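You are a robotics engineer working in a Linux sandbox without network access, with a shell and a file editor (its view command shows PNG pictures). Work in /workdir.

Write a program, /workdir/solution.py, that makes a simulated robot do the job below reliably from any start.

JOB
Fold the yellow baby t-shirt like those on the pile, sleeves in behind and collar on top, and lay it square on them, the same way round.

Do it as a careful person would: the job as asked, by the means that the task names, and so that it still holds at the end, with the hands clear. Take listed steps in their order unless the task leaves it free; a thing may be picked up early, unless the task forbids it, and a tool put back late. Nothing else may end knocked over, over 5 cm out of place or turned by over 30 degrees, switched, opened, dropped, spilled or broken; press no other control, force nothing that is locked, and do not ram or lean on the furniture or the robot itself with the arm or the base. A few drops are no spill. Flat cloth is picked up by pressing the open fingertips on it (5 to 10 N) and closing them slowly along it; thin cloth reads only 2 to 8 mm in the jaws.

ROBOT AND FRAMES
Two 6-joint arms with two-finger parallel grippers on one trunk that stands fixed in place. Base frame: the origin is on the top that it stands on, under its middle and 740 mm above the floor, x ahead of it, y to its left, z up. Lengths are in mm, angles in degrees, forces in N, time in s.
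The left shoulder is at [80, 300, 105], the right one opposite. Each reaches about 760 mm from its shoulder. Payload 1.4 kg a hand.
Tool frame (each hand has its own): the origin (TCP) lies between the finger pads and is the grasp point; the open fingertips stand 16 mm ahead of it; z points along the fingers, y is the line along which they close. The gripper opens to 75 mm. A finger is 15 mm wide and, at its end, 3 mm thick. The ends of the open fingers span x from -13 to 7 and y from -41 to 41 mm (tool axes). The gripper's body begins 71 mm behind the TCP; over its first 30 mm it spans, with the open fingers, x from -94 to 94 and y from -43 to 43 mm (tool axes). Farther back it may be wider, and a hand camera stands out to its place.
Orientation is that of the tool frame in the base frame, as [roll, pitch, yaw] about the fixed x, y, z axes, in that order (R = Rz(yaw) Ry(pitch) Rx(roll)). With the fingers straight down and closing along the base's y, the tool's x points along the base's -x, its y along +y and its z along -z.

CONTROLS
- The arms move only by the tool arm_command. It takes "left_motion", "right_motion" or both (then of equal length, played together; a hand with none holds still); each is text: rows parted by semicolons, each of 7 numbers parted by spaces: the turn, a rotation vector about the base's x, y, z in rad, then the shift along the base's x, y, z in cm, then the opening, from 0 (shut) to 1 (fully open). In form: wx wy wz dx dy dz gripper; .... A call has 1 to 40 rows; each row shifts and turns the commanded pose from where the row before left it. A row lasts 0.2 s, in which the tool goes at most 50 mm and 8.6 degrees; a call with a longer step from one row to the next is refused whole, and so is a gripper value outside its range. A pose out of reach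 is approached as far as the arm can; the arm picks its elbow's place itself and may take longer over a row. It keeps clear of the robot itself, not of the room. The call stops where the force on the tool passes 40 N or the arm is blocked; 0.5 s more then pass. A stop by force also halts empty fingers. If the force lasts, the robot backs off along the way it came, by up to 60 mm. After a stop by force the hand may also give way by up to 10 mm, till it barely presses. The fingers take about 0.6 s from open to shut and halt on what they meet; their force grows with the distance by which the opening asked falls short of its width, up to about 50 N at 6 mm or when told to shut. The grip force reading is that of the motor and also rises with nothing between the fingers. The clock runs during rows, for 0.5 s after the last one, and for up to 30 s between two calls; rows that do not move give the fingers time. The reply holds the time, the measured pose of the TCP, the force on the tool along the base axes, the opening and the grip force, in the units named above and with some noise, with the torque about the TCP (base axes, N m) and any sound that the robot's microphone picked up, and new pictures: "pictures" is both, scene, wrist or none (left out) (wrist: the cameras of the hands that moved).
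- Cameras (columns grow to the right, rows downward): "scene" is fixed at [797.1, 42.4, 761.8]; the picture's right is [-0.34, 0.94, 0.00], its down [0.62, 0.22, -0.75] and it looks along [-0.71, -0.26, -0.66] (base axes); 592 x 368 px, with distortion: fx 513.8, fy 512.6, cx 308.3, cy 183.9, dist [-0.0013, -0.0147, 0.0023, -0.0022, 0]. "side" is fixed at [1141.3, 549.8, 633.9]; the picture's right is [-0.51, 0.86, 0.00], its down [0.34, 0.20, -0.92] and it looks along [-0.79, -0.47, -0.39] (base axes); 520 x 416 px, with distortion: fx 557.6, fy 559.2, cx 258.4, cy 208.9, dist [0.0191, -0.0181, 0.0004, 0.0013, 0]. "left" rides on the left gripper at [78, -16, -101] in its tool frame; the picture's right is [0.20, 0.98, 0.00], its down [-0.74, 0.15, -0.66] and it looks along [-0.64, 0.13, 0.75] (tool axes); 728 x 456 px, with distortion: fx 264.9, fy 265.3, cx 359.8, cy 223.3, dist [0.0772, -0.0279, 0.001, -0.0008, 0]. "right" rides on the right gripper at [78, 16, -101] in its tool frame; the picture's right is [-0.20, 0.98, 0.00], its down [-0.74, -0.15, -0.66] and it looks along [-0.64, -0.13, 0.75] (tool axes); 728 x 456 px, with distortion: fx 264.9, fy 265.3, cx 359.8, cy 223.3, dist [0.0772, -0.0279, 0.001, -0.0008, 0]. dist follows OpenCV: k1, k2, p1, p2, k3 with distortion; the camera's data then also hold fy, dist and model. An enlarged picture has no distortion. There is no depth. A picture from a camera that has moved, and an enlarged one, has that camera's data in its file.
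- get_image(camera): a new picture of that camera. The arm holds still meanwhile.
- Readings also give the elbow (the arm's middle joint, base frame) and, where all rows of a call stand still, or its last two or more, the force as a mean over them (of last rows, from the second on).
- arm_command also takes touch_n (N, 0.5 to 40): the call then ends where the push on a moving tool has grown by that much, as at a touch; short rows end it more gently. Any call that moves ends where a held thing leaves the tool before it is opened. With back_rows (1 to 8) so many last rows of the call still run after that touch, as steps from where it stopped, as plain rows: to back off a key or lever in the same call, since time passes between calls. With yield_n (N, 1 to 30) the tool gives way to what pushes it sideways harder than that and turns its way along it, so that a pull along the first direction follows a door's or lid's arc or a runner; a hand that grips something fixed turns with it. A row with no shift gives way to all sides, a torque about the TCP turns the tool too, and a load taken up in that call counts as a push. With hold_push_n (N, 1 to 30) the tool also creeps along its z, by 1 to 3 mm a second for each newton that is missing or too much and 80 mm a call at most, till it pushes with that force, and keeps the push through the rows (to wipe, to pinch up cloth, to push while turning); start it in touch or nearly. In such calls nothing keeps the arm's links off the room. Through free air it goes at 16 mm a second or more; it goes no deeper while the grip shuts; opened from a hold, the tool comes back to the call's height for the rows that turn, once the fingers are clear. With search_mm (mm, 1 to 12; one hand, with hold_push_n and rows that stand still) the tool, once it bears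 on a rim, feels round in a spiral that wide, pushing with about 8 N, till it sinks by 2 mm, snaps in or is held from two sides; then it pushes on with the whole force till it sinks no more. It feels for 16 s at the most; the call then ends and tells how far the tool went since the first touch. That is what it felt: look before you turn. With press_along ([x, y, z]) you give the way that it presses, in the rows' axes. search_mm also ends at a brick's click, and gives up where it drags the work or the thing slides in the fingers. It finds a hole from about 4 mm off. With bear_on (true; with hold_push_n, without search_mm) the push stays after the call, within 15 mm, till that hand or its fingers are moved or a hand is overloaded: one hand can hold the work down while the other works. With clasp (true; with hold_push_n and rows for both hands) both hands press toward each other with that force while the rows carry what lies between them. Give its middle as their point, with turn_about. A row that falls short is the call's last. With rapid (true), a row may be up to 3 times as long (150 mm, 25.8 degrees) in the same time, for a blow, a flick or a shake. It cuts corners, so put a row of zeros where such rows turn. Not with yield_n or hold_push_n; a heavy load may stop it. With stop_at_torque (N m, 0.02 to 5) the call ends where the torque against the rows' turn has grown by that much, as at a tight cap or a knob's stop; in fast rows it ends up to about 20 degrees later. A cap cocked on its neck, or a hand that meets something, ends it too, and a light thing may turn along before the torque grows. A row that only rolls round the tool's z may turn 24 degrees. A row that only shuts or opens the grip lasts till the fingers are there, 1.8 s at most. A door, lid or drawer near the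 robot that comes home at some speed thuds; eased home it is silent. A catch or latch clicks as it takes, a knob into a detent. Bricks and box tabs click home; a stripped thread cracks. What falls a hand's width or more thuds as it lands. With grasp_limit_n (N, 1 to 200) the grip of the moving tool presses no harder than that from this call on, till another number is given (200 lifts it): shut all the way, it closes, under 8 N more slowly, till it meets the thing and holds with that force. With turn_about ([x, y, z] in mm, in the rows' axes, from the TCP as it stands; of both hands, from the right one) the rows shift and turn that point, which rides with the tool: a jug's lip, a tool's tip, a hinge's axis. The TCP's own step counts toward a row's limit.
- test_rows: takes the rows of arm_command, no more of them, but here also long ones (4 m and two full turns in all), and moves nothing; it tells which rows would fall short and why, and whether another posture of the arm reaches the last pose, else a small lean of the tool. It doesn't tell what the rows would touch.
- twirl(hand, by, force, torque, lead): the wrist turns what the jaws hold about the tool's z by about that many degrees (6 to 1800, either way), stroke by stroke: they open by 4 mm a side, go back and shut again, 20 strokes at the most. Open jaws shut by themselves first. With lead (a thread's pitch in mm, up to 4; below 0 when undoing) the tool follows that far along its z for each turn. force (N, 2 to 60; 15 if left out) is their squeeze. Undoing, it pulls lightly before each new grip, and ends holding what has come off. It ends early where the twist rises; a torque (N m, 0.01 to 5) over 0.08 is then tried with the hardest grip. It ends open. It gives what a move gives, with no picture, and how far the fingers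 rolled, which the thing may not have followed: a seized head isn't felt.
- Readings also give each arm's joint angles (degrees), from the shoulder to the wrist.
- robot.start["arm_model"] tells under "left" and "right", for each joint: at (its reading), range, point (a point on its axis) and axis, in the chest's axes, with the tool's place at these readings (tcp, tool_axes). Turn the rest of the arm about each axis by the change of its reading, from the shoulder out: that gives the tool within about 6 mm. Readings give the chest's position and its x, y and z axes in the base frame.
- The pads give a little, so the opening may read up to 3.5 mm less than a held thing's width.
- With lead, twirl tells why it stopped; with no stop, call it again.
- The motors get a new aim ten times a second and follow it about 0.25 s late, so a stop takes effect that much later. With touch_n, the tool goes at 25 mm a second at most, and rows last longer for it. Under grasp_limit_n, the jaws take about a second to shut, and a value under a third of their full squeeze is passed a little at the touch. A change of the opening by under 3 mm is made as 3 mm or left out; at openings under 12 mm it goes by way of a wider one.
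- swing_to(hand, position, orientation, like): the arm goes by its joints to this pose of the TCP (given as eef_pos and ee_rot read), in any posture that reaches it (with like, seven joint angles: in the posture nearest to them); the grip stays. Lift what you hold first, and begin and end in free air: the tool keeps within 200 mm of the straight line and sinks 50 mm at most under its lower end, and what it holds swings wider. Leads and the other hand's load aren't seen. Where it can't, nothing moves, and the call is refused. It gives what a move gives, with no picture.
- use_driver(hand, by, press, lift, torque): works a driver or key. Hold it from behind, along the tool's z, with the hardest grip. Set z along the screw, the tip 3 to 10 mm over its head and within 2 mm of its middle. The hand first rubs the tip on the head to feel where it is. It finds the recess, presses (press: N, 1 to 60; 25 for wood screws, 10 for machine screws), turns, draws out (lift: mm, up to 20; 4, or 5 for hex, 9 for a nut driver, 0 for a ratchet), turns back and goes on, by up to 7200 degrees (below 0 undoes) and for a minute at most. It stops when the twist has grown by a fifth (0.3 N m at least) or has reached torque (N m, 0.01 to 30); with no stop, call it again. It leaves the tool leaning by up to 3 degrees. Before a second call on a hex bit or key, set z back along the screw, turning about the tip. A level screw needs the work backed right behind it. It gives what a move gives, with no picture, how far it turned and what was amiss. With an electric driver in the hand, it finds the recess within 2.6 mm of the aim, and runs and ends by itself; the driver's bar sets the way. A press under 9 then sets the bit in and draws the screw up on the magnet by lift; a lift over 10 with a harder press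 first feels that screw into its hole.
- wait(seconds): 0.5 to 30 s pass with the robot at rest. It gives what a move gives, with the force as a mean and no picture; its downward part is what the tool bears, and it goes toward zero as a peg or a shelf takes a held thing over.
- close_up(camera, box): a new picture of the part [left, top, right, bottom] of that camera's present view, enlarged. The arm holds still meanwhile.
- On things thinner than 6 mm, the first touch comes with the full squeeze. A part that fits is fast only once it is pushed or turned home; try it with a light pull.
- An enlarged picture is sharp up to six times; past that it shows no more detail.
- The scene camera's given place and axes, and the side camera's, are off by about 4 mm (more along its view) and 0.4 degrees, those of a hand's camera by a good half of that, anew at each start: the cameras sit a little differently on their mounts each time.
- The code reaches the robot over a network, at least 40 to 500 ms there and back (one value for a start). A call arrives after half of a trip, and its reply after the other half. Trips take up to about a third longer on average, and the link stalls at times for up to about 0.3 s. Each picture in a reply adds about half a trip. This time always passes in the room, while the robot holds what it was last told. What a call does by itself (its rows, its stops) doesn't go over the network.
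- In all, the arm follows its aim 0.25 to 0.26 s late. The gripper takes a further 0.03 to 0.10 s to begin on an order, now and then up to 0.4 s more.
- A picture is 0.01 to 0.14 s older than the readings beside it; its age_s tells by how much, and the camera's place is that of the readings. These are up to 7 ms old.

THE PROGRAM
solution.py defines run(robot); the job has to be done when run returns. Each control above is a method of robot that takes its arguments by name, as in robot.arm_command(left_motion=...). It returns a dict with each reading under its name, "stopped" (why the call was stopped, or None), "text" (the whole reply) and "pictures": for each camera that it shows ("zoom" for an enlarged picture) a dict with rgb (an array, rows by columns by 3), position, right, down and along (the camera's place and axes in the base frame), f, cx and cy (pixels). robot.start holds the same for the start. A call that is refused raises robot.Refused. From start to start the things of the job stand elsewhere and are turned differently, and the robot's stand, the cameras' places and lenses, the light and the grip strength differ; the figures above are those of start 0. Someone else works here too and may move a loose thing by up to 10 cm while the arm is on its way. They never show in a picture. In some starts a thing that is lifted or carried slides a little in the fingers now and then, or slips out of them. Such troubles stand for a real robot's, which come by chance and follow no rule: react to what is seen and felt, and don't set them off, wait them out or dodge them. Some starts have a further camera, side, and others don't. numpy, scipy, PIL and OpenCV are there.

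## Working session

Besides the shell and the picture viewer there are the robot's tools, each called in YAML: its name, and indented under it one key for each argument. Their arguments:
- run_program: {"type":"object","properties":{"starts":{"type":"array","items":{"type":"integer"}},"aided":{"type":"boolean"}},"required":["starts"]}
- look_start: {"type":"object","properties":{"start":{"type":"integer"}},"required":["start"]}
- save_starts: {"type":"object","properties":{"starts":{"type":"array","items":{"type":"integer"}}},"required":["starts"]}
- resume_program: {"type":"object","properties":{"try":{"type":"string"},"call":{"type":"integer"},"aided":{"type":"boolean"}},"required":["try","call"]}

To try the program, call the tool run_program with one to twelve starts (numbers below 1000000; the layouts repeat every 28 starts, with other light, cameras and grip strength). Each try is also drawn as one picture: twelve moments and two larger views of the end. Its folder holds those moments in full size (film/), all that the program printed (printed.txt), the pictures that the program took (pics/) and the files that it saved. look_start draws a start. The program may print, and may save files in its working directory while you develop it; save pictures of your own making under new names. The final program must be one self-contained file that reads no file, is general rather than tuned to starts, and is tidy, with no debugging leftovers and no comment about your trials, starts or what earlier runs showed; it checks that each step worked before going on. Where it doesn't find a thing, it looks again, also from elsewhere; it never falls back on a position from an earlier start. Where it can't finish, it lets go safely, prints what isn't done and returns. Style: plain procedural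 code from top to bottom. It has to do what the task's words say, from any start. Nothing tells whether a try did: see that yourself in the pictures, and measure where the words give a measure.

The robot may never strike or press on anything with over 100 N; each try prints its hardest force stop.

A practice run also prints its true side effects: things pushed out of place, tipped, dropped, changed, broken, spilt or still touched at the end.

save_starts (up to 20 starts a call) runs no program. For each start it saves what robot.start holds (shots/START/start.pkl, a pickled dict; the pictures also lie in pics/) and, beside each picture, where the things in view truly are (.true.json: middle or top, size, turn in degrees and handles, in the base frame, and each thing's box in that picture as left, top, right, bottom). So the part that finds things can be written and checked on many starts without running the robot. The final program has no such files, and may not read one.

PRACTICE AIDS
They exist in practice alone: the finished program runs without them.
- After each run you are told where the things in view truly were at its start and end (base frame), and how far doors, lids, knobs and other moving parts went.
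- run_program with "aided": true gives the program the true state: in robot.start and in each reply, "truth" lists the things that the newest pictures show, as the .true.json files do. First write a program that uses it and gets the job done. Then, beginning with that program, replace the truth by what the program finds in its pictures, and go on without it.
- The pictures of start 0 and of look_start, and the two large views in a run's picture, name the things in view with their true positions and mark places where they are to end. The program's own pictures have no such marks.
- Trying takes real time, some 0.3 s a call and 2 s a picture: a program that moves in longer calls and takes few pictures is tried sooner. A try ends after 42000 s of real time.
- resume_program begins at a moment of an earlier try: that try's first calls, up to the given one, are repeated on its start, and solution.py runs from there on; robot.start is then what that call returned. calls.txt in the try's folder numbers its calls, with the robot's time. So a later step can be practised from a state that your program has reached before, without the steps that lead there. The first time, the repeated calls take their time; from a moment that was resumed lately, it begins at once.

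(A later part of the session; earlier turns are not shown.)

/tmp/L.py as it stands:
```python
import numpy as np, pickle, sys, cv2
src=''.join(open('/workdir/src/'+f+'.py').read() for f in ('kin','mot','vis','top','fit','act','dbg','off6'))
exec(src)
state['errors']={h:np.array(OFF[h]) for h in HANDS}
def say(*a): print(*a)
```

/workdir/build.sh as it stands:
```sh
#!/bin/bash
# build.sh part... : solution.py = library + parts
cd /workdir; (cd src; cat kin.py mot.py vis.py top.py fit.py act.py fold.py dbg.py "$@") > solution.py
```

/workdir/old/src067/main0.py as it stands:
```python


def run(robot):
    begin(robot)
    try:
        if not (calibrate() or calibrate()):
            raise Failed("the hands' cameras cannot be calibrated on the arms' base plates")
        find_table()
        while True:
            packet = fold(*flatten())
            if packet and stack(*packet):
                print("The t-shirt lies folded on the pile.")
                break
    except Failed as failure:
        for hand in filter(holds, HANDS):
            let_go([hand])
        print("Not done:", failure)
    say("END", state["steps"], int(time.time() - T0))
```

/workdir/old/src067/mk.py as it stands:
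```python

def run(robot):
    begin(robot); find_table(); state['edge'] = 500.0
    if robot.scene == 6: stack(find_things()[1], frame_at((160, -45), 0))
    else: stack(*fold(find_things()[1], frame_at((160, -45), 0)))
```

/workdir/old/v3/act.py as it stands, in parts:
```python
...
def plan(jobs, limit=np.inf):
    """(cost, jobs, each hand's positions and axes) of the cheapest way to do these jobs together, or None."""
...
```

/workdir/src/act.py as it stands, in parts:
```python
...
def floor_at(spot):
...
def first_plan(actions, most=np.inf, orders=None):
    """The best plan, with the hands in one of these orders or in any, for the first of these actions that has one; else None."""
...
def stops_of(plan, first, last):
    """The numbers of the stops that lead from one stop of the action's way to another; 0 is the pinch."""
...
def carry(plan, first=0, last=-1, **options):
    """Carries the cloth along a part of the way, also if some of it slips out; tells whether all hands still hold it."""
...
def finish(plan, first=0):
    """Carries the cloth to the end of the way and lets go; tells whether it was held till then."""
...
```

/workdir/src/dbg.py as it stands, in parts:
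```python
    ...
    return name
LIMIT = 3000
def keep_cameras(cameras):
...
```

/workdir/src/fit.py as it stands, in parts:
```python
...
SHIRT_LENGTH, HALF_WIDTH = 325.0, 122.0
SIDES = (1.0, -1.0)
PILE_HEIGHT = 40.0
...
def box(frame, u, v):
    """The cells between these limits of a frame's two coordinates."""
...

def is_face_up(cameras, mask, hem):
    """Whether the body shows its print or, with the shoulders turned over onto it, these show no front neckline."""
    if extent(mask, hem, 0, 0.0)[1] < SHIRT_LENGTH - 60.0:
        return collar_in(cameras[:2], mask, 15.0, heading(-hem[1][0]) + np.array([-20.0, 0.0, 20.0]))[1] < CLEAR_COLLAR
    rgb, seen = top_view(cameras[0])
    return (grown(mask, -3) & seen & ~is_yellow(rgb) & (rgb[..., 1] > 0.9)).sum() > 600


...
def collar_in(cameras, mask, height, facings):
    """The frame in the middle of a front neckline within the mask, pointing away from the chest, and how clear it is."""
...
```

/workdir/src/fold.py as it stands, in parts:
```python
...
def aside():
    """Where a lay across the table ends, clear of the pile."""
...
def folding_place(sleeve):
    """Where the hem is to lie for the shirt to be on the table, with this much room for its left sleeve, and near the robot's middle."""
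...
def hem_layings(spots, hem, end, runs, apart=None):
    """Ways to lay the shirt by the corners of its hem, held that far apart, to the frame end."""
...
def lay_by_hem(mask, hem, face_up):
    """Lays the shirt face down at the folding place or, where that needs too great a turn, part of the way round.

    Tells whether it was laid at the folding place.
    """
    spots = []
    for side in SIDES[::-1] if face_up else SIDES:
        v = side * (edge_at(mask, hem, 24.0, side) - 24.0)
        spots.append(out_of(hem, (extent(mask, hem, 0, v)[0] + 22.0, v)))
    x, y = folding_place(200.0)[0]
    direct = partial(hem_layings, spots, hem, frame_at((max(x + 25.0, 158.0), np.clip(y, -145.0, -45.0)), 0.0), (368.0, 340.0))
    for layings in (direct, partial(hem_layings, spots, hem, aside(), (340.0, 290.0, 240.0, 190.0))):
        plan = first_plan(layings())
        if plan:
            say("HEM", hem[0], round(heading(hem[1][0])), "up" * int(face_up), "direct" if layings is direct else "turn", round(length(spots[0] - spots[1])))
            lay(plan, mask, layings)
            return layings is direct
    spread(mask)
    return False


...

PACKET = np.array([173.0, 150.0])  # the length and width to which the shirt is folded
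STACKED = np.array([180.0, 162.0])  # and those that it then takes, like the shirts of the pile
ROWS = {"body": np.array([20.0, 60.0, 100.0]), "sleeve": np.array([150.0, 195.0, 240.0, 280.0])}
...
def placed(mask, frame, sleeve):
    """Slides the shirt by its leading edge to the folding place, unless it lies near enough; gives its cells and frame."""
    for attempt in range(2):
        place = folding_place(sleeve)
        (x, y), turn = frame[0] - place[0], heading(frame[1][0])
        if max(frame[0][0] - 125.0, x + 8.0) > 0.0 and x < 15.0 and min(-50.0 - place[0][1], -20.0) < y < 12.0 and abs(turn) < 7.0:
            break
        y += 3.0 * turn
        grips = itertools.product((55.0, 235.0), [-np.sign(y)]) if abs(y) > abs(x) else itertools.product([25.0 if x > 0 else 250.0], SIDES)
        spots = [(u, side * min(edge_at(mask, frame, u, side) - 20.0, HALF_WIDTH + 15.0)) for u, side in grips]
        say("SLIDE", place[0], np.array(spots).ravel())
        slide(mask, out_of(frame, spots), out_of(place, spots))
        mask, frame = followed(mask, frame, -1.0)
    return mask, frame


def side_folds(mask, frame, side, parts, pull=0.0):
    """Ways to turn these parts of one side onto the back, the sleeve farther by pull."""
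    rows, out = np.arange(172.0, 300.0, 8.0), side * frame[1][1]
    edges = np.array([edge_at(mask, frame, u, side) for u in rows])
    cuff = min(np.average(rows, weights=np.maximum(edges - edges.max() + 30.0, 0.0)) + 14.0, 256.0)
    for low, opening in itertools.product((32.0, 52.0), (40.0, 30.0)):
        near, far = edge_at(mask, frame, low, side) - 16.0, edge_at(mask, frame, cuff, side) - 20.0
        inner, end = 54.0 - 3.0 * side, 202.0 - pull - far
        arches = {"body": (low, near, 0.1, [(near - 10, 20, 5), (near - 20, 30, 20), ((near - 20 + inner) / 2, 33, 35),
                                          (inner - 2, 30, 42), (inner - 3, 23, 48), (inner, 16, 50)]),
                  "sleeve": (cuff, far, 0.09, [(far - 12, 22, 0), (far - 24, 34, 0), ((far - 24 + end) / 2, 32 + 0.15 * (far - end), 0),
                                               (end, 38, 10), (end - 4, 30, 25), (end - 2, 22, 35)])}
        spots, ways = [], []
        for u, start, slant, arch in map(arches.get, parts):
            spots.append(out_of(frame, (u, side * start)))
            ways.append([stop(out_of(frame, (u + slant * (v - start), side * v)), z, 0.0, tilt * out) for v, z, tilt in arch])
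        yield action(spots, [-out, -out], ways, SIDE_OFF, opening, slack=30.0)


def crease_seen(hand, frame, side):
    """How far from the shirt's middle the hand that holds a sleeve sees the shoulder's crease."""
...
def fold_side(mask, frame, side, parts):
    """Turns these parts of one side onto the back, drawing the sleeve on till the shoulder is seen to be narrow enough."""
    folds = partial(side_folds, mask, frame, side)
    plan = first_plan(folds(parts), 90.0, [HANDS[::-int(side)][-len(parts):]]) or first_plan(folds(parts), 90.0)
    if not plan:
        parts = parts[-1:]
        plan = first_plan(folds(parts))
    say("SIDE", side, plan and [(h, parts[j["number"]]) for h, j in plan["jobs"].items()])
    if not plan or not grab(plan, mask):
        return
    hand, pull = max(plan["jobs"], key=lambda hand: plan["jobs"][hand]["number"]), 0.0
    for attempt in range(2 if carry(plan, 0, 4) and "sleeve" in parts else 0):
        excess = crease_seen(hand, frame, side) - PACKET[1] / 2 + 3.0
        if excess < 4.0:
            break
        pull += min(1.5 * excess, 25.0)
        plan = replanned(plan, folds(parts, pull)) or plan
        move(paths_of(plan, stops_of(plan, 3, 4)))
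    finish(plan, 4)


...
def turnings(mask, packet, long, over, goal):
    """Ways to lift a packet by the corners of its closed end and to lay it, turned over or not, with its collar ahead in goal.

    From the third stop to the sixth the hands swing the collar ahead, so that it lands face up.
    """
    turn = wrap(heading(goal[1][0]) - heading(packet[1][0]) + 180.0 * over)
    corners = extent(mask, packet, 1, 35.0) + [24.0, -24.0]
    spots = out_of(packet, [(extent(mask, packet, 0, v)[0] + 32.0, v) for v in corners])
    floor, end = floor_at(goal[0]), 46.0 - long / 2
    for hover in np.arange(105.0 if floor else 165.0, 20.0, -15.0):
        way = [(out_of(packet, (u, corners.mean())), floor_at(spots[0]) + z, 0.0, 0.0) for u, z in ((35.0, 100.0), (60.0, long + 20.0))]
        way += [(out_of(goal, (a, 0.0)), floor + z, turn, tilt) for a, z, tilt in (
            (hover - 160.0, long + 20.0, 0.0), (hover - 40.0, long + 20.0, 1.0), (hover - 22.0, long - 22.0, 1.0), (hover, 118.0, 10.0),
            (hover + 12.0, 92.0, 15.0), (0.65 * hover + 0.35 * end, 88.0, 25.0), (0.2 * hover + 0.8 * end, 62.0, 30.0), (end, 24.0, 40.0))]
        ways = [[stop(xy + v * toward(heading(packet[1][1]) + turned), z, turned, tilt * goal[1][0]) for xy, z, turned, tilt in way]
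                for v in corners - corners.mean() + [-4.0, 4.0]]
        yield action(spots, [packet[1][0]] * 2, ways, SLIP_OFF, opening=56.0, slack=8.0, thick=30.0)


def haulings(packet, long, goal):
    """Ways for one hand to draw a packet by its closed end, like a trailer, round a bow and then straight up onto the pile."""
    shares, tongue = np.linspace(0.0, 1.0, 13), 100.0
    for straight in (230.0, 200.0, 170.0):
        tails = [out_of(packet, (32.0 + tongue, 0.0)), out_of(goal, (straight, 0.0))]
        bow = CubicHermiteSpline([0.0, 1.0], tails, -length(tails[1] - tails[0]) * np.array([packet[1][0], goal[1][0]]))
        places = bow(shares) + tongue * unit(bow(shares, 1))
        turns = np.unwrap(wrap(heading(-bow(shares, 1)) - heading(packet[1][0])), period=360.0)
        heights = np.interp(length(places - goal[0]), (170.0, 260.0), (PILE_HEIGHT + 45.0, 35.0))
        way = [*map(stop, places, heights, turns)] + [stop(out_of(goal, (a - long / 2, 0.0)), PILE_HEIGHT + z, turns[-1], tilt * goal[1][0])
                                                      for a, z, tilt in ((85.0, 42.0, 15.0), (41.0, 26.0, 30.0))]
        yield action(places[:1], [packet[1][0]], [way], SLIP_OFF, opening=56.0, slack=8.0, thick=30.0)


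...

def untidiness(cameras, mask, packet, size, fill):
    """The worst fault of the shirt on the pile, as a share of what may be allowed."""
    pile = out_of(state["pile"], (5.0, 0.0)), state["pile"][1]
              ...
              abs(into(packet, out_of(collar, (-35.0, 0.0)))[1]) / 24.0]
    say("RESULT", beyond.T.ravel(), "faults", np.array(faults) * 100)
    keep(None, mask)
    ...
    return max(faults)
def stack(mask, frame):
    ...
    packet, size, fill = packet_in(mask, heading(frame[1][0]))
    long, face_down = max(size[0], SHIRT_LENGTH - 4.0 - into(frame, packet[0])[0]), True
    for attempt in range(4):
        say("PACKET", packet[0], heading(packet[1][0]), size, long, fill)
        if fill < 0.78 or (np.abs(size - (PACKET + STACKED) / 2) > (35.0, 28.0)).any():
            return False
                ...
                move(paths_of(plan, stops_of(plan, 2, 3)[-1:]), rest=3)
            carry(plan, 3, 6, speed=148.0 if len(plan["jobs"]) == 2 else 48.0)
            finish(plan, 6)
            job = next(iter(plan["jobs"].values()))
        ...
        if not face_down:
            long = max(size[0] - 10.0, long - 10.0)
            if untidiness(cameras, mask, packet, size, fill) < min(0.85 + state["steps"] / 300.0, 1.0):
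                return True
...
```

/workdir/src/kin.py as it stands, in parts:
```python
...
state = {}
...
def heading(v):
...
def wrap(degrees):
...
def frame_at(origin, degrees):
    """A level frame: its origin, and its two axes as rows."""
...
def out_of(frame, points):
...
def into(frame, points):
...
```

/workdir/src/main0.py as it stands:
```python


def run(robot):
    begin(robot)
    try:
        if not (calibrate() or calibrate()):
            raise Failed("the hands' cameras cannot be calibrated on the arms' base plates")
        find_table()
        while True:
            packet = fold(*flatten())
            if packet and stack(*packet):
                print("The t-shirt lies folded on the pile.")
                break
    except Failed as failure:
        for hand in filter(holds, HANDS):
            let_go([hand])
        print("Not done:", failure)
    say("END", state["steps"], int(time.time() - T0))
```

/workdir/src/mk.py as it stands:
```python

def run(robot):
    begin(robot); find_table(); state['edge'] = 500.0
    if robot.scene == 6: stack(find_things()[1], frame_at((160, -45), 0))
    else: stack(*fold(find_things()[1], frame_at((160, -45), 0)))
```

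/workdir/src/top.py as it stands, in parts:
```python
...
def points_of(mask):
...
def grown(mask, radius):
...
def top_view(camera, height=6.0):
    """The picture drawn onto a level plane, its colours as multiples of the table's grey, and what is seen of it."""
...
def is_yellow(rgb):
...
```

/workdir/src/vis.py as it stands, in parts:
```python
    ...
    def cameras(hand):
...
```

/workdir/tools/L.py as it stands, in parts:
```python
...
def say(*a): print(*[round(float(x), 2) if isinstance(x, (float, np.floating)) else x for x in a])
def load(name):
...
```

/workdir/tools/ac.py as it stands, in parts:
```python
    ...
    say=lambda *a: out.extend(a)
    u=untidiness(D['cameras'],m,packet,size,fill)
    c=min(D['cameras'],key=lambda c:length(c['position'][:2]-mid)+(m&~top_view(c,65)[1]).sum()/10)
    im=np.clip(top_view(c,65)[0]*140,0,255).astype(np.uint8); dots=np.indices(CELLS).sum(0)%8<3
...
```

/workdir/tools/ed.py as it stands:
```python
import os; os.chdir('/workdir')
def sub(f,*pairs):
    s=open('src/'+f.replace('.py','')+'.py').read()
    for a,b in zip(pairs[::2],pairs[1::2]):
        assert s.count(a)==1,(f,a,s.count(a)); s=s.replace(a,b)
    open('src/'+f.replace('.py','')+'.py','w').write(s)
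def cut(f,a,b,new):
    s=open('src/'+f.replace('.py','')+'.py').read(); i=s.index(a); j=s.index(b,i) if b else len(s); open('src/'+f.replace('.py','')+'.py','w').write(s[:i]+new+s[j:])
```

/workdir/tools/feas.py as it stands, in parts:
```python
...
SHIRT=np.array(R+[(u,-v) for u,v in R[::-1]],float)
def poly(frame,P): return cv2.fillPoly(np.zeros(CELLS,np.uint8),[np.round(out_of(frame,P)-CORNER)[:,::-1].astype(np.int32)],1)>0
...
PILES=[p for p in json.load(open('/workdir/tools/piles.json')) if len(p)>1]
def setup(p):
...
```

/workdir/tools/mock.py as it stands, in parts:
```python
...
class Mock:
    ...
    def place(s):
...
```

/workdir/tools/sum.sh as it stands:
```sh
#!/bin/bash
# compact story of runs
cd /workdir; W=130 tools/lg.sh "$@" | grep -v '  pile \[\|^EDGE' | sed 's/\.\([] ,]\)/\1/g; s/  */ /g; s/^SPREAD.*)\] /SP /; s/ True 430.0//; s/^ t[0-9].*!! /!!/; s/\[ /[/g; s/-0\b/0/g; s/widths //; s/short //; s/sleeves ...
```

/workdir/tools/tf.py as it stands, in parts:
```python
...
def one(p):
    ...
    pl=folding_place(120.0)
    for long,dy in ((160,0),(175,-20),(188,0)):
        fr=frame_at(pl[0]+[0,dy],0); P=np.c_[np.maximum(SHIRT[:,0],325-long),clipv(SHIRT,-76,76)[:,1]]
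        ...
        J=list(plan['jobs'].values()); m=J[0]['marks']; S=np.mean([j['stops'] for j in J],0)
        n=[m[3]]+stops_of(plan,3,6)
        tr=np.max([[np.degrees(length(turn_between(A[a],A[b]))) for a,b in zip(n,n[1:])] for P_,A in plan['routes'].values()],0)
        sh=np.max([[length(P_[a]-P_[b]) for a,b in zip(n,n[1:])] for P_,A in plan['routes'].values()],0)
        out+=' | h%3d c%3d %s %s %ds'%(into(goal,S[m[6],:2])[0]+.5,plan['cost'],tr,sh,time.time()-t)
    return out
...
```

```bash
cd /workdir; cat > /tmp/e.py <<'EOF'
exec(open('/workdir/tools/ed.py').read())
sub('fold',
 'PACKET = np.array([173.0, 150.0])','PACKET = np.array([160.0, 152.0])',
 'STACKED = np.array([180.0, 162.0])','STACKED = np.array([176.0, 160.0])',
 'min(-50.0 - place[0][1], -20.0) < y','min(-38.0 - place[0][1], -18.0) < y',
 'np.clip(y, -145.0, -45.0)','np.clip(y, -145.0, -25.0)',
 'inner, end = 54.0 - 3.0 * side, 202.0 - pull - far','inner, end = 50.0 - 6.0 * side, 130.0 - far / 2 - pull',
 '"sleeve": (cuff, far, 0.09,','"sleeve": (cuff, far, 0.03,',
 'crease_seen(hand, frame, side) - PACKET[1] / 2 + 3.0','crease_seen(hand, frame, side) - PACKET[1] / 2',
 'min(1.5 * excess, 25.0)','min(1.3 * excess, 25.0)',
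 'From the third stop to the sixth the hands swing','From the third stop to the seventh the hands swing',
 '''    floor, end = floor_at(goal[0]), 46.0 - long / 2
    for hover in np.arange(105.0 if floor else 165.0, 20.0, -15.0):
''','''    floor, end = floor_at(goal[0]), 27.0 - long / 2
    for hover in np.arange(45.0 if floor else 75.0, 20.0, -10.0):
''',
 '''            (hover - 160.0, long + 20.0, 0.0), (hover - 40.0, long + 20.0, 1.0), (hover - 22.0, long - 22.0, 1.0), (hover, 118.0, 10.0),
            (hover + 12.0, 92.0, 15.0), (0.65 * hover + 0.35 * end, 88.0, 25.0), (0.2 * hover + 0.8 * end, 62.0, 30.0), (end, 24.0, 40.0))]
''','''            (hover - 292.0, long + 20.0, 0.0), (hover - 182.0, long + 20.0, 1.0), (hover - 40.0, long + 5.0, 1.0), (hover - 8.0, 100.0, 10.0),
            (hover, 82.0, 10.0), (0.65 * hover + 0.35 * end, 82.0, 25.0), (0.2 * hover + 0.8 * end, 60.0, 30.0), (end, 24.0, 40.0))]
''',
 '((85.0, 42.0, 15.0), (41.0, 26.0, 30.0))','((85.0, 42.0, 15.0), (36.0, 26.0, 30.0))',
 '''carry(plan, 3, 6, speed=148.0 if len(plan["jobs"]) == 2 else 48.0)
            finish(plan, 6)''','''carry(plan, 3, 7, speed=149.5 if len(plan["jobs"]) == 2 else 48.0)
            finish(plan, 7)''')
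s=open('tools/tf.py').read()
s=s.replace('((160,0),(175,-20),(188,0))','((150,0),(162,-20),(175,0))').replace('stops_of(plan,3,6)','stops_of(plan,3,7)').replace('S[m[6],:2]','S[m[7],:2]')
open('tools/tf.py','w').write(s)
EOF
python3 /tmp/e.py; grep -h PACKET runs/067_start66/log.txt; cat tools/feas.py; nproc; time timeout 550 python3 tools/tf.py
```

```text
PACKET [277. -44.] 1.1 [160. 149.] 0.92
exec(open('/workdir/tools/L.py').read())
import time
R=[(0,122),(195,122),(195,162),(250,190),(295,103),(325,43),(315,0)]
SHIRT=np.array(R+[(u,-v) for u,v in R[::-1]],float)
def poly(frame,P): return cv2.fillPoly(np.zeros(CELLS,np.uint8),[np.round(out_of(frame,P)-CORNER)[:,::-1].astype(np.int32)],1)>0
def clipv(P,lo,hi): return np.c_[P[:,0],np.clip(P[:,1],lo,hi)]
PILES=[p for p in json.load(open('/workdir/tools/piles.json')) if len(p)>1]
def setup(p):
    state['pile']=frame_at(p[1:3],p[3]+90); state['pile size']=np.array([166.,152]); state['edge']=p[1]+200 if p[2]>0 else FARTHEST; state['farthest']=FARTHEST+150*(p[2]>0)
    state['clear']=(distance_to(box(state['pile'],(-65,65),(-60,60)))-15).clip(0)
    if p[2]<0: state['clear']=np.minimum(state['clear'],distance_to(box(frame_at((421,227),8),(-105,105),(-120,120))))
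state['errors']={h:np.zeros(15) for h in HANDS}
2
 0 [265 149  90] | h 45 c 75 [16 10 12  5] [108 143  63  19] 3s | h 45 c 85 [18 11 14  4] [108 143  73  19] 3s | h 45 c 83 [17 10 16  5] [108 143  85  19] 2s
 1 [275 183  97] | h 45 c 86 [19 11 11  5] [109 143  63  19] 3s | h 45 c 91 [20 14 14  5] [109 143  73  19] 1s | h 45 c 95 [20 14 16  5] [109 143  85  19] 2s
 2 [259 213  91] | h 45 c101 [18 11 12  6] [109 144  63  19] 1s | h 45 c104 [18 12 13  5] [109 144  73  19] 1s | h 45 c109 [18 11 17  5] [109 144  85  19] 1s
 3 [320 184  92] | h 45 c105 [20 12 11  7] [107 142  62  19] 1s | h 45 c114 [22 14 15  6] [108 142  73  19] 2s | h 45 c124 [22 17 16  5] [107 142  85  19] 2s
 4 [232 225  95] | h 45 c112 [18 10 11  6] [110 145  63  19] 2s | h 45 c120 [19 13 11  6] [110 145  73  19] 1s | h 45 c133 [19 16 14  5] [110 145  85  19] 0s
 5 [239 199  91] | h 45 c100 [18  9 11  5] [109 144  63  19] 0s | h 45 c 99 [17  9 13  5] [109 144  73  19] 1s | h 45 c106 [18 11 16  6] [109 145  85  19] 1s
 6 [275 166  95] | h 45 c 87 [20 15 12  5] [108 142  63  19] 1s | h 45 c 83 [19 12 14  5] [108 143  73  19] 1s | h 45 c 86 [19 11 16  6] [108 143  85  19] 1s
 7 [ 125 -557  -89] | h 75 c 61 [19 10  8  4] [109 142  63  19] 2s | h 75 c 66 [19 11  8  4] [108 142  74  19] 2s | h 75 c 73 [19 13  8  4] [108 142  86  19] 2s
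 8 [270 173  87] | h 45 c 92 [17 11 11  6] [109 143  63  19] 1s | h 45 c 95 [17 10 14  6] [108 143  73  19] 1s | h 45 c 99 [18 12 16  5] [109 143  85  19] 1s
 9 [288 192  90] | h 45 c100 [19 13 11  7] [108 143  63  19] 1s | h 45 c107 [20 13 14  6] [109 142  73  19] 2s | h 45 c106 [18 11 17  6] [109 143  85  19] 1s
10 [223 217  90] | h 45 c115 [16 11 11  5] [109 146  63  20] 1s | h 45 c122 [17 11 12  8] [110 146  74  20] 1s | h 45 c147 [18 16 17  7] [110 146  85  20] 1s
11 [244 263  98] | h 45 c122 [21 13  9  5] [109 145  62  20] 2s | h 45 c124 [22 12 12  5] [109 145  73  19] 2s | h 45 c134 [22 15 15  6] [110 145  85  20] 1s
12 [224 141  90] | h 45 c 67 [15  7 12  5] [109 143  63  19] 2s | h 45 c 68 [16  7 14  5] [109 143  74  19] 1s | h 45 c 71 [16  8 17  6] [109 143  86  19] 2s
13 [300 166  94] | h 45 c 87 [20 11 11  6] [108 142  63  19] 2s | h 45 c 89 [19 12 13  5] [108 142  73  19] 2s | h 45 c 95 [20 10 16  5] [108 142  85  19] 1s
14 [ 186 -504  -82] | h 75 c 61 [19 10  8  4] [109 142  63  19] 2s | h 75 c 66 [19 11  8  4] [108 142  74  19] 2s | h 75 c 73 [19 13  8  4] [108 142  86  19] 2s
15 [287 167  95] | h 45 c 87 [20 15 11  5] [108 142  63  19] 1s | h 45 c 86 [19 10 14  5] [108 142  73  19] 2s | h 45 c 89 [19 11 16  5] [108 143  85  19] 0s
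16 [300 190  89] | h 45 c104 [20 13 11  5] [108 142  63  19] 1s | h 45 c110 [20 14 14  5] [108 143  73  19] 0s | h 45 c111 [18 11 17  6] [108 143  85  19] 0s
17 [270 141  95] | h 45 c 68 [18 11 12  5] [108 142  63  19] 3s | h 45 c 69 [18  9 13  5] [108 142  73  19] 6s | h 45 c 73 [18 10 15  6] [108 142  85  19] 1s
18 [275 144  87] | h 45 c 78 [16  9 11  5] [108 142  63  19] 4s | h 45 c 84 [16 10 14  6] [108 143  73  19] 5s | h 45 c 85 [16  7 16  5] [108 143  85  19] 2s
19 [ 139 -537  -86] | h 75 c 61 [19 10  8  4] [109 142  63  19] 2s | h 75 c 66 [19 11  8  4] [108 142  74  19] 2s | h 75 c 73 [19 13  8  4] [108 142  86  19] 2s
20 [302 163  85] | h 45 c 95 [17  9 11  5] [108 142  63  19] 2s | h 45 c102 [18 10 14  6] [108 142  73  19] 3s | h 45 c108 [18 12 17  5] [108 143  85  19] 25s
21 [306 208  90] | h 45 c127 [15 21 13  7] [108 141  62  19] 26s | h 45 c114 [20 14 14  6] [108 142  73  19] 1s | h 45 c117 [20 14 16  6] [108 143  85  19] 1s
22 [279 180  96] | h 45 c 86 [20 10 11  6] [108 143  63  19] 1s | h 45 c 89 [19  9 14  5] [109 143  73  19] 1s | h 45 c 96 [20 11 17  6] [109 143  85  19] 1s
24 [276 258  96] | h 45 c119 [23 15 11  6] [109 144  62  20] 1s | h 45 c136 [24 19 13  5] [109 144  73  20] 1s | h 45 c138 [24 17 17  6] [109 144  85  20] 2s
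25 [237 199  90] | h 45 c 99 [16  7 10  5] [109 144  63  19] 1s | h 45 c105 [17 11 12  6] [109 145  74  19] 1s | h 45 c116 [18 13 15  6] [109 144  86  19] 1s
26 [328 161  92] | h 45 c107 [20 16 11  5] [107 141  62  19] 2s | h 45 c103 [20 10 13  6] [107 142  73  19] 5s | h 45 c112 [21 16 16  5] [107 142  85  19] 0s
27 [252 256  95] | h 45 c114 [21 12 10  5] [109 145  62  20] 2s | h 45 c121 [21 15 13  6] [109 145  73  20] 2s | h 45 c133 [21 16 15  6] [109 145  85  20] 1s
real	1m52.092s
user	3m42.573s
sys	0m0.166s
```

```bash
cd /workdir; cat > /tmp/e.py <<'EOF'
exec(open('/workdir/tools/feas.py').read())
for p in PILES:
    if p[0] not in (0,4,10,11,21,24,27,7,26): continue
    setup(p); x,y=folding_place(200.0)[0]; out=[]
    fr=frame_at(aside()[0]+[0,20],-90); mask=poly(fr,SHIRT)
    for up in (False,):
        spots=[out_of(fr,(22,s*98)) for s in SIDES]
        for top in (-45,-25):
            plan=first_plan(hem_layings(spots,fr,frame_at((max(x+25,158),np.clip(y,-145,top)),0.0),(368.,340.)))
            out.append(plan and round(plan['cost']))
    print(p[:3],x,y,out)
EOF
python3 /tmp/e.py
```

```text
[0, 265, 149] 150.0 -135.0 [89, 89]
[4, 232, 225] 120.0 -55.0 [55, 55]
[7, 125, -557] 170.0 -120.0 [50, 50]
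[10, 223, 217] 120.0 -25.0 [52, 48]
[11, 244, 263] 129.0 -20.0 [54, 49]
[21, 306, 208] 170.0 -85.0 [48, 48]
[24, 276, 258] 161.0 -25.0 [42, 45]
[26, 328, 161] 170.0 -130.0 [58, 58]
[27, 252, 256] 137.0 -25.0 [52, 50]
```

```bash
cd /workdir; python3 - <<'EOF'
import pickle,json
D=pickle.load(open('runs/066_start57/top10_end.pkl','rb'))
print(json.dumps(D['state']['truth'])[:1500])
print(open('shots/1/pics/000_scene.true.json').read()[:2500] if __import__('os').path.exists('shots/1/pics/000_scene.true.json') else __import__('os').listdir('shots/1'))
EOF
```

```text
{"name": "baby t-shirt", "centre": [274.0, 185.0, 54.0], "corners": [[344.0, 260.0, 61.0], [175.0, 245.0, 33.0], [191.0, 104.0, 30.0], [346.0, 118.0, 67.0]], "top_z": 79.0, "own_corners": [[236.0, 92.0, 44.0], [223.0, 226.0, 45.0], [217.0, 232.0, 48.0], [265.0, 156.0, 45.0]], "lies_open": 0.29, "neck": [182.0, 178.0, 24.0]}
{"time_s": 0.0, "things": [{"name": "baby t-shirt", "centre": [275.0, -188.0, 28.0], "corners": [[244.0, -93.0, 2.0], [182.0, -266.0, 2.0], [330.0, -252.0, 29.0], [301.0, -85.0, 23.0]], "top_z": 88.0, "own_corners": [[289.0, -161.0, 1.0], [252.0, -150.0, 1.0], [228.0, -229.0, 1.0], [308.0, -94.0, 24.0]], "lies_open": 0.25, "neck": [350.0, -219.0, 8.0], "box": [275, 230, 387, 345]}, {"name": "folded baby t-shirt", "centre": [275.0, 183.0, 30.0], "size": [163.0, 178.0, 20.0], "yaw": 97.0, "tilt": 0, "foot_top_z": [20.0, 40.0], "box": [333, 105, 356, 113]}, {"name": "folded baby t-shirt", "centre": [278.0, 181.0, 10.0], "size": [163.0, 178.0, 20.0], "yaw": 94.0, "tilt": 0, "foot_top_z": [-2.0, 22.0]}]}
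```

```bash
cd /workdir; cat > /tmp/e.py <<'EOF'
exec(open('/workdir/tools/ed.py').read())
sub('fit','''def is_face_up(cameras, mask, hem):''','''def print_area(camera, mask, height):
    """How much of the white print on the chest shows."""
    rgb, seen = top_view(camera, height)
    return (grown(mask, -3) & seen & ~is_yellow(rgb) & (rgb[..., 1] > 0.9)).sum()


def is_face_up(cameras, mask, hem):''',
'''    rgb, seen = top_view(cameras[0])
    return (grown(mask, -3) & seen & ~is_yellow(rgb) & (rgb[..., 1] > 0.9)).sum() > 600
''','''    return print_area(cameras[0], mask, 6.0) > 600
''')
cut('fold','def untidiness','    say("RESULT"','''def untidiness(cameras, mask, packet, fill):
    """The worst fault of the shirt on the pile, as a share of what may be allowed."""
    pile, points, top = (out_of(state["pile"], (5.0, 0.0)), state["pile"][1]), points_of(mask), PILE_HEIGHT + 25.0
    front = mask & box(pile, (0.0, 150.0), (-150.0, 150.0))
    collar, clear = collar_in(cameras, front if front.any() else mask, top, heading(pile[1][0]) + np.array([-15.0, 0.0, 15.0]))
    beyond = np.percentile(into(pile, points), [0.2, 99.8], axis=0) * [[-1.0], [1.0]] - STACKED / 2
    own = into((points.mean(0), packet[1]), points)
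    faults = [beyond.max() / 14.0, -beyond.min() / 24.0, np.abs(beyond.sum(0)).max() / 22.0, (1.0 - fill) / 0.2,
              abs(wrap(heading(packet[1][0]) - heading(pile[1][0]))) / 12.0,
              (np.percentile(np.abs(own), 99.8, axis=0) - np.sqrt(3.0) * own.std(0)).max() / 15.0,
              0.45 / max(clear, 0.1), abs(into(packet, out_of(collar, (-35.0, 0.0)))[1]) / 24.0,
              1000.0 / max(1, *(print_area(camera, grown(mask, -12), top) for camera in cameras))]
''')
sub('fold','untidiness(cameras, mask, packet, size, fill) <','untidiness(cameras, mask, packet, fill) <')
s=open('tools/ac.py').read().replace("m,packet,size,fill)\n    c=","m,packet,fill)\n    c=");open('tools/ac.py','w').write(s)
EOF
python3 /tmp/e.py; python3 tools/ac.py '066*' '065*' '067*'
```

```text
23
```

View /workdir/view/a.png

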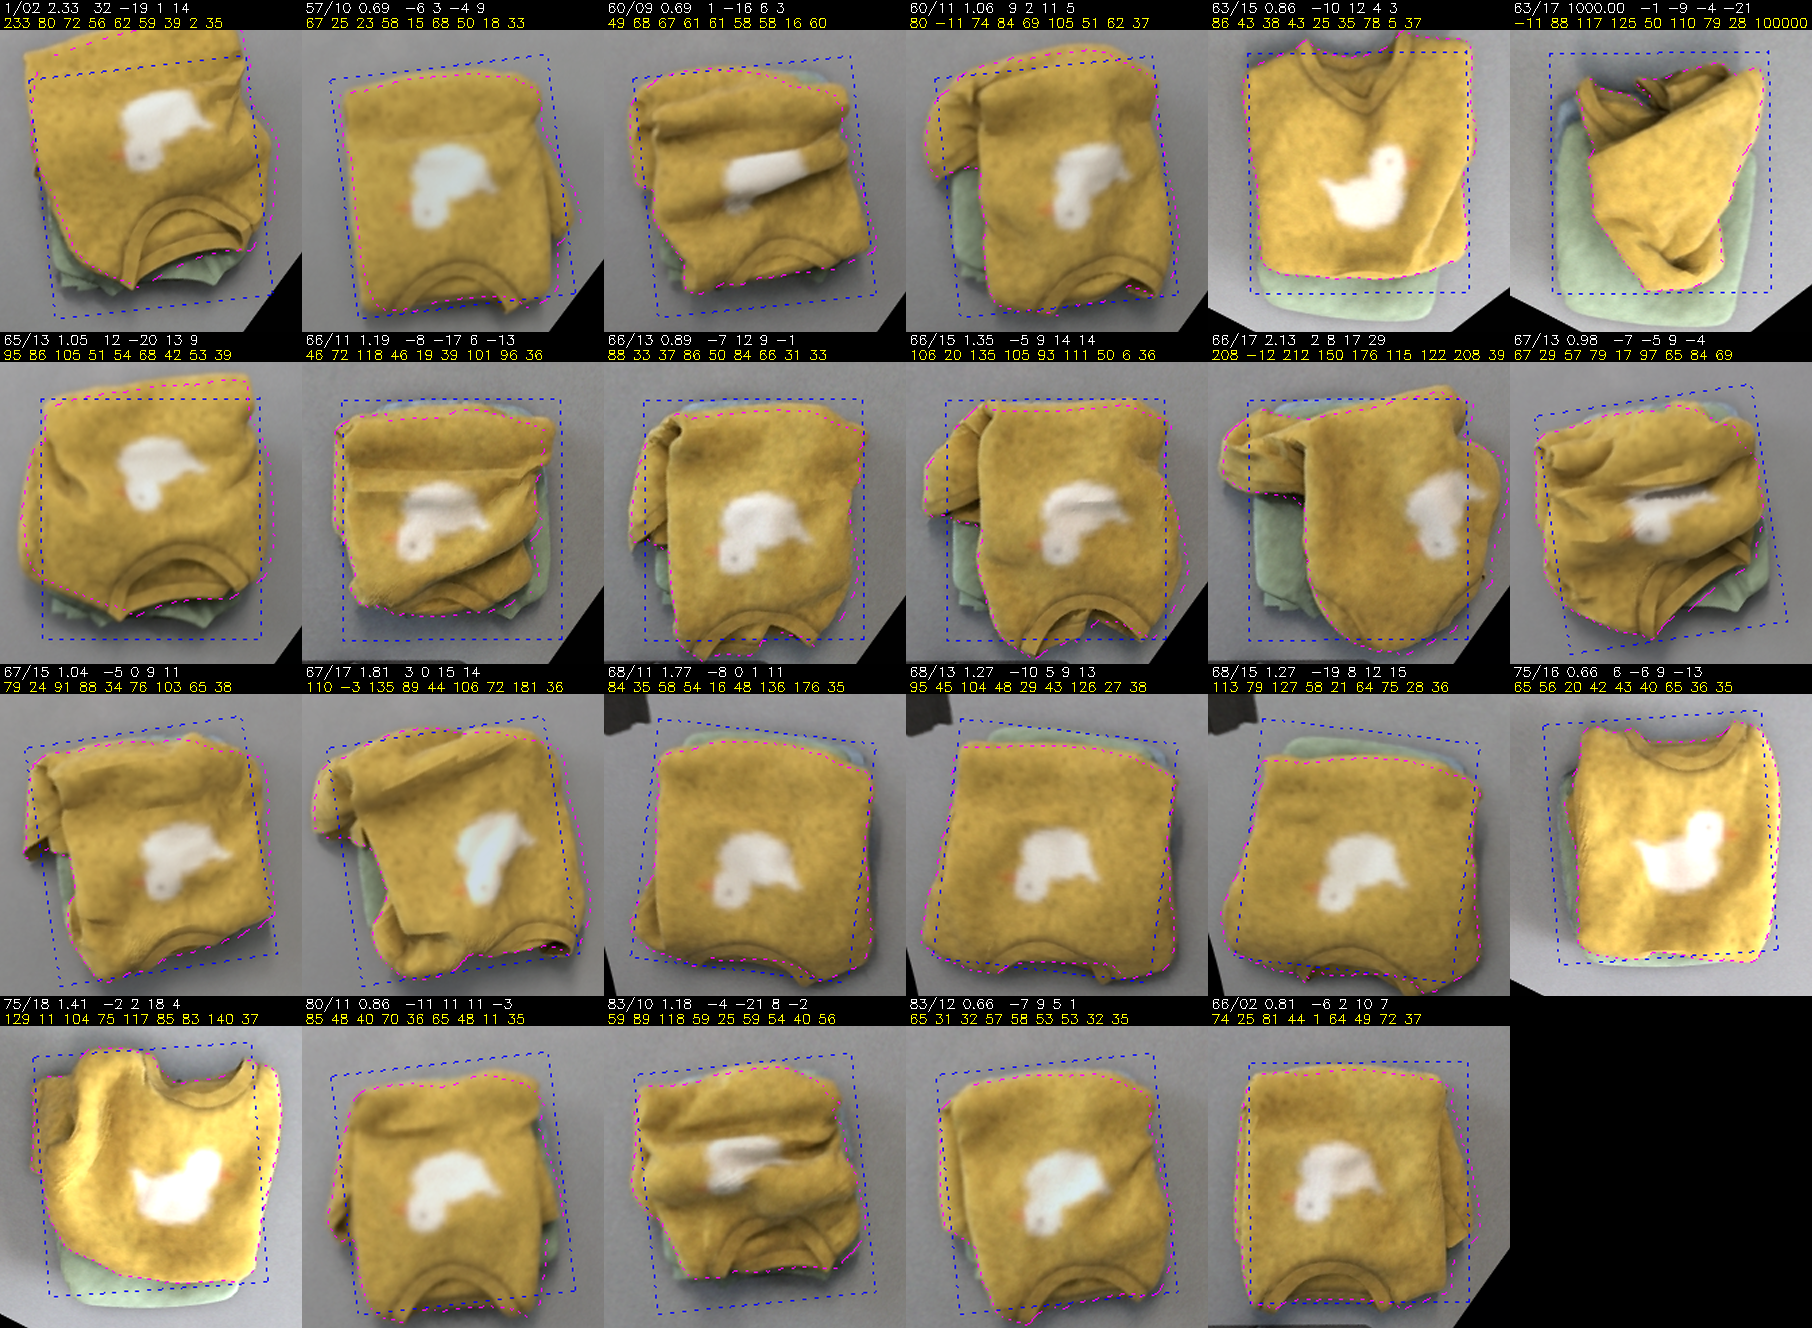

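```bash
cd /workdir; cat > /tmp/e.py <<'EOF'
exec(open('/workdir/tools/ed.py').read())
sub('fold','own.std(0)).max() / 15.0','own.std(0)).max() / 13.0','1000.0 / max(1,','2000.0 / max(1,',
'''    long, face_down = max(size[0], SHIRT_LENGTH - 4.0 - into(frame, packet[0])[0]), True
''','''    long, face_down, lays = max(size[0], SHIRT_LENGTH - 4.0 - into(frame, packet[0])[0]), True, 0
''','        if fill < 0.78 or','        if lays == 2 or fill < 0.78 or','            finish(plan, 7)','            lays += finish(plan, 7)',
'max(size[0] - 10.0, long - 10.0)','max(size[0] - 16.0, long - 10.0)')
sub('dbg','LIMIT = 3000','LIMIT = 3400')
EOF
python3 /tmp/e.py; C=3000 tools/sum.sh '066_start63' | cut -c1200-; ./build.sh mk.py; PLACE=160,-45 SCENE=6 timeout 500 python3 tools/mock.py 11 | tail -3; grep -v '^  t' /tmp/mock/log.txt | tail -22 | cut -c1-200
```

```text
mock 11 t 38 held 12 calls 13
EDGE [575.0, 575.0]
  pile [245. 264.] -172.19 [167. 155.]
PACKET [327. -45.] -0.1 [154. 153.] 154.08 0.97
KEPT top01_stack t 11.1 area 22759 cost 141 [[[327, 32, 2], [327, -122, 2], [410, 32, 2], [410, -122, 2]], [484, -115, 2], 10]
  gone [-3  3] 280 280
  pile now [237. 254.] -172.29 [11709, 7481, 0]
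  held True
  pile [245. 264.] -172.02 [168. 155.]
RESULT [  88. -120. -345.  312.] faults [  2229.   1439.    151.     16.     67.     31.    450.     14. 200000.]
KEPT top02_end t 37.5 area 15387 cost None [[[327, 32, 2], [327, -122, 2], [410, 32, 2], [410, -122, 2]], [484, -115, 2], 10]
PACKET [457. -49.] 179.99 [136. 117.] 144.08 0.97
```

```bash
cd /workdir; cat src/mk.py; PLACE=160,-45 SCENE=3 timeout 500 python3 tools/mock.py 11 | tail -3; grep -v '^  t' /tmp/mock/log.txt | tail -8 | cut -c1-200; ./build.sh main0.py; python3 -c "import solution"; cp -r src old/src068
```

```text
def run(robot):
    begin(robot); find_table(); state['edge'] = 500.0
    if robot.scene == 6: stack(find_things()[1], frame_at((160, -45), 0))
    else: stack(*fold(find_things()[1], frame_at((160, -45), 0)))
  edges [159.   3.] 0.2 [24. 25. 23. 23. 23. 23. 23.] [120. 121. 121. 122. 122. 122. 122.]
SIDE 1.0 [('right', 'body'), ('left', 'sleeve')]
KEPT top03_fold_side t 46.7 area 45712 cost 15 [[[160, 28, 2], [160, -118, 2], [410, 28, 2], [410, -118, 2]], [484, -115, 2], 10]
  gone [0 3] 88 88
  held [-7. -6. 40. 40.] [0, 0, 0, 1]
  held True
  pile [245. 264.] -172.11 [167. 155.]
  edges [302. -61.] 40.4 [-11.  35.  37.  -5. -26. -26. -26.] [100. 133. 143.  94.  74.  74.  74.]
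Traceback (most recent call last):
  File "/workdir/tools/mock.py", line 74, in <module>
    m=Mock(int(n)); G['run'](m); print('mock',n,'t',round(m.t),'held',round(m.held),'calls',m.calls)
                    ~~~~~~~~^^^
  File "<string>", line 1418, in run
TypeError: stack() argument after * must be an iterable, not NoneType
```

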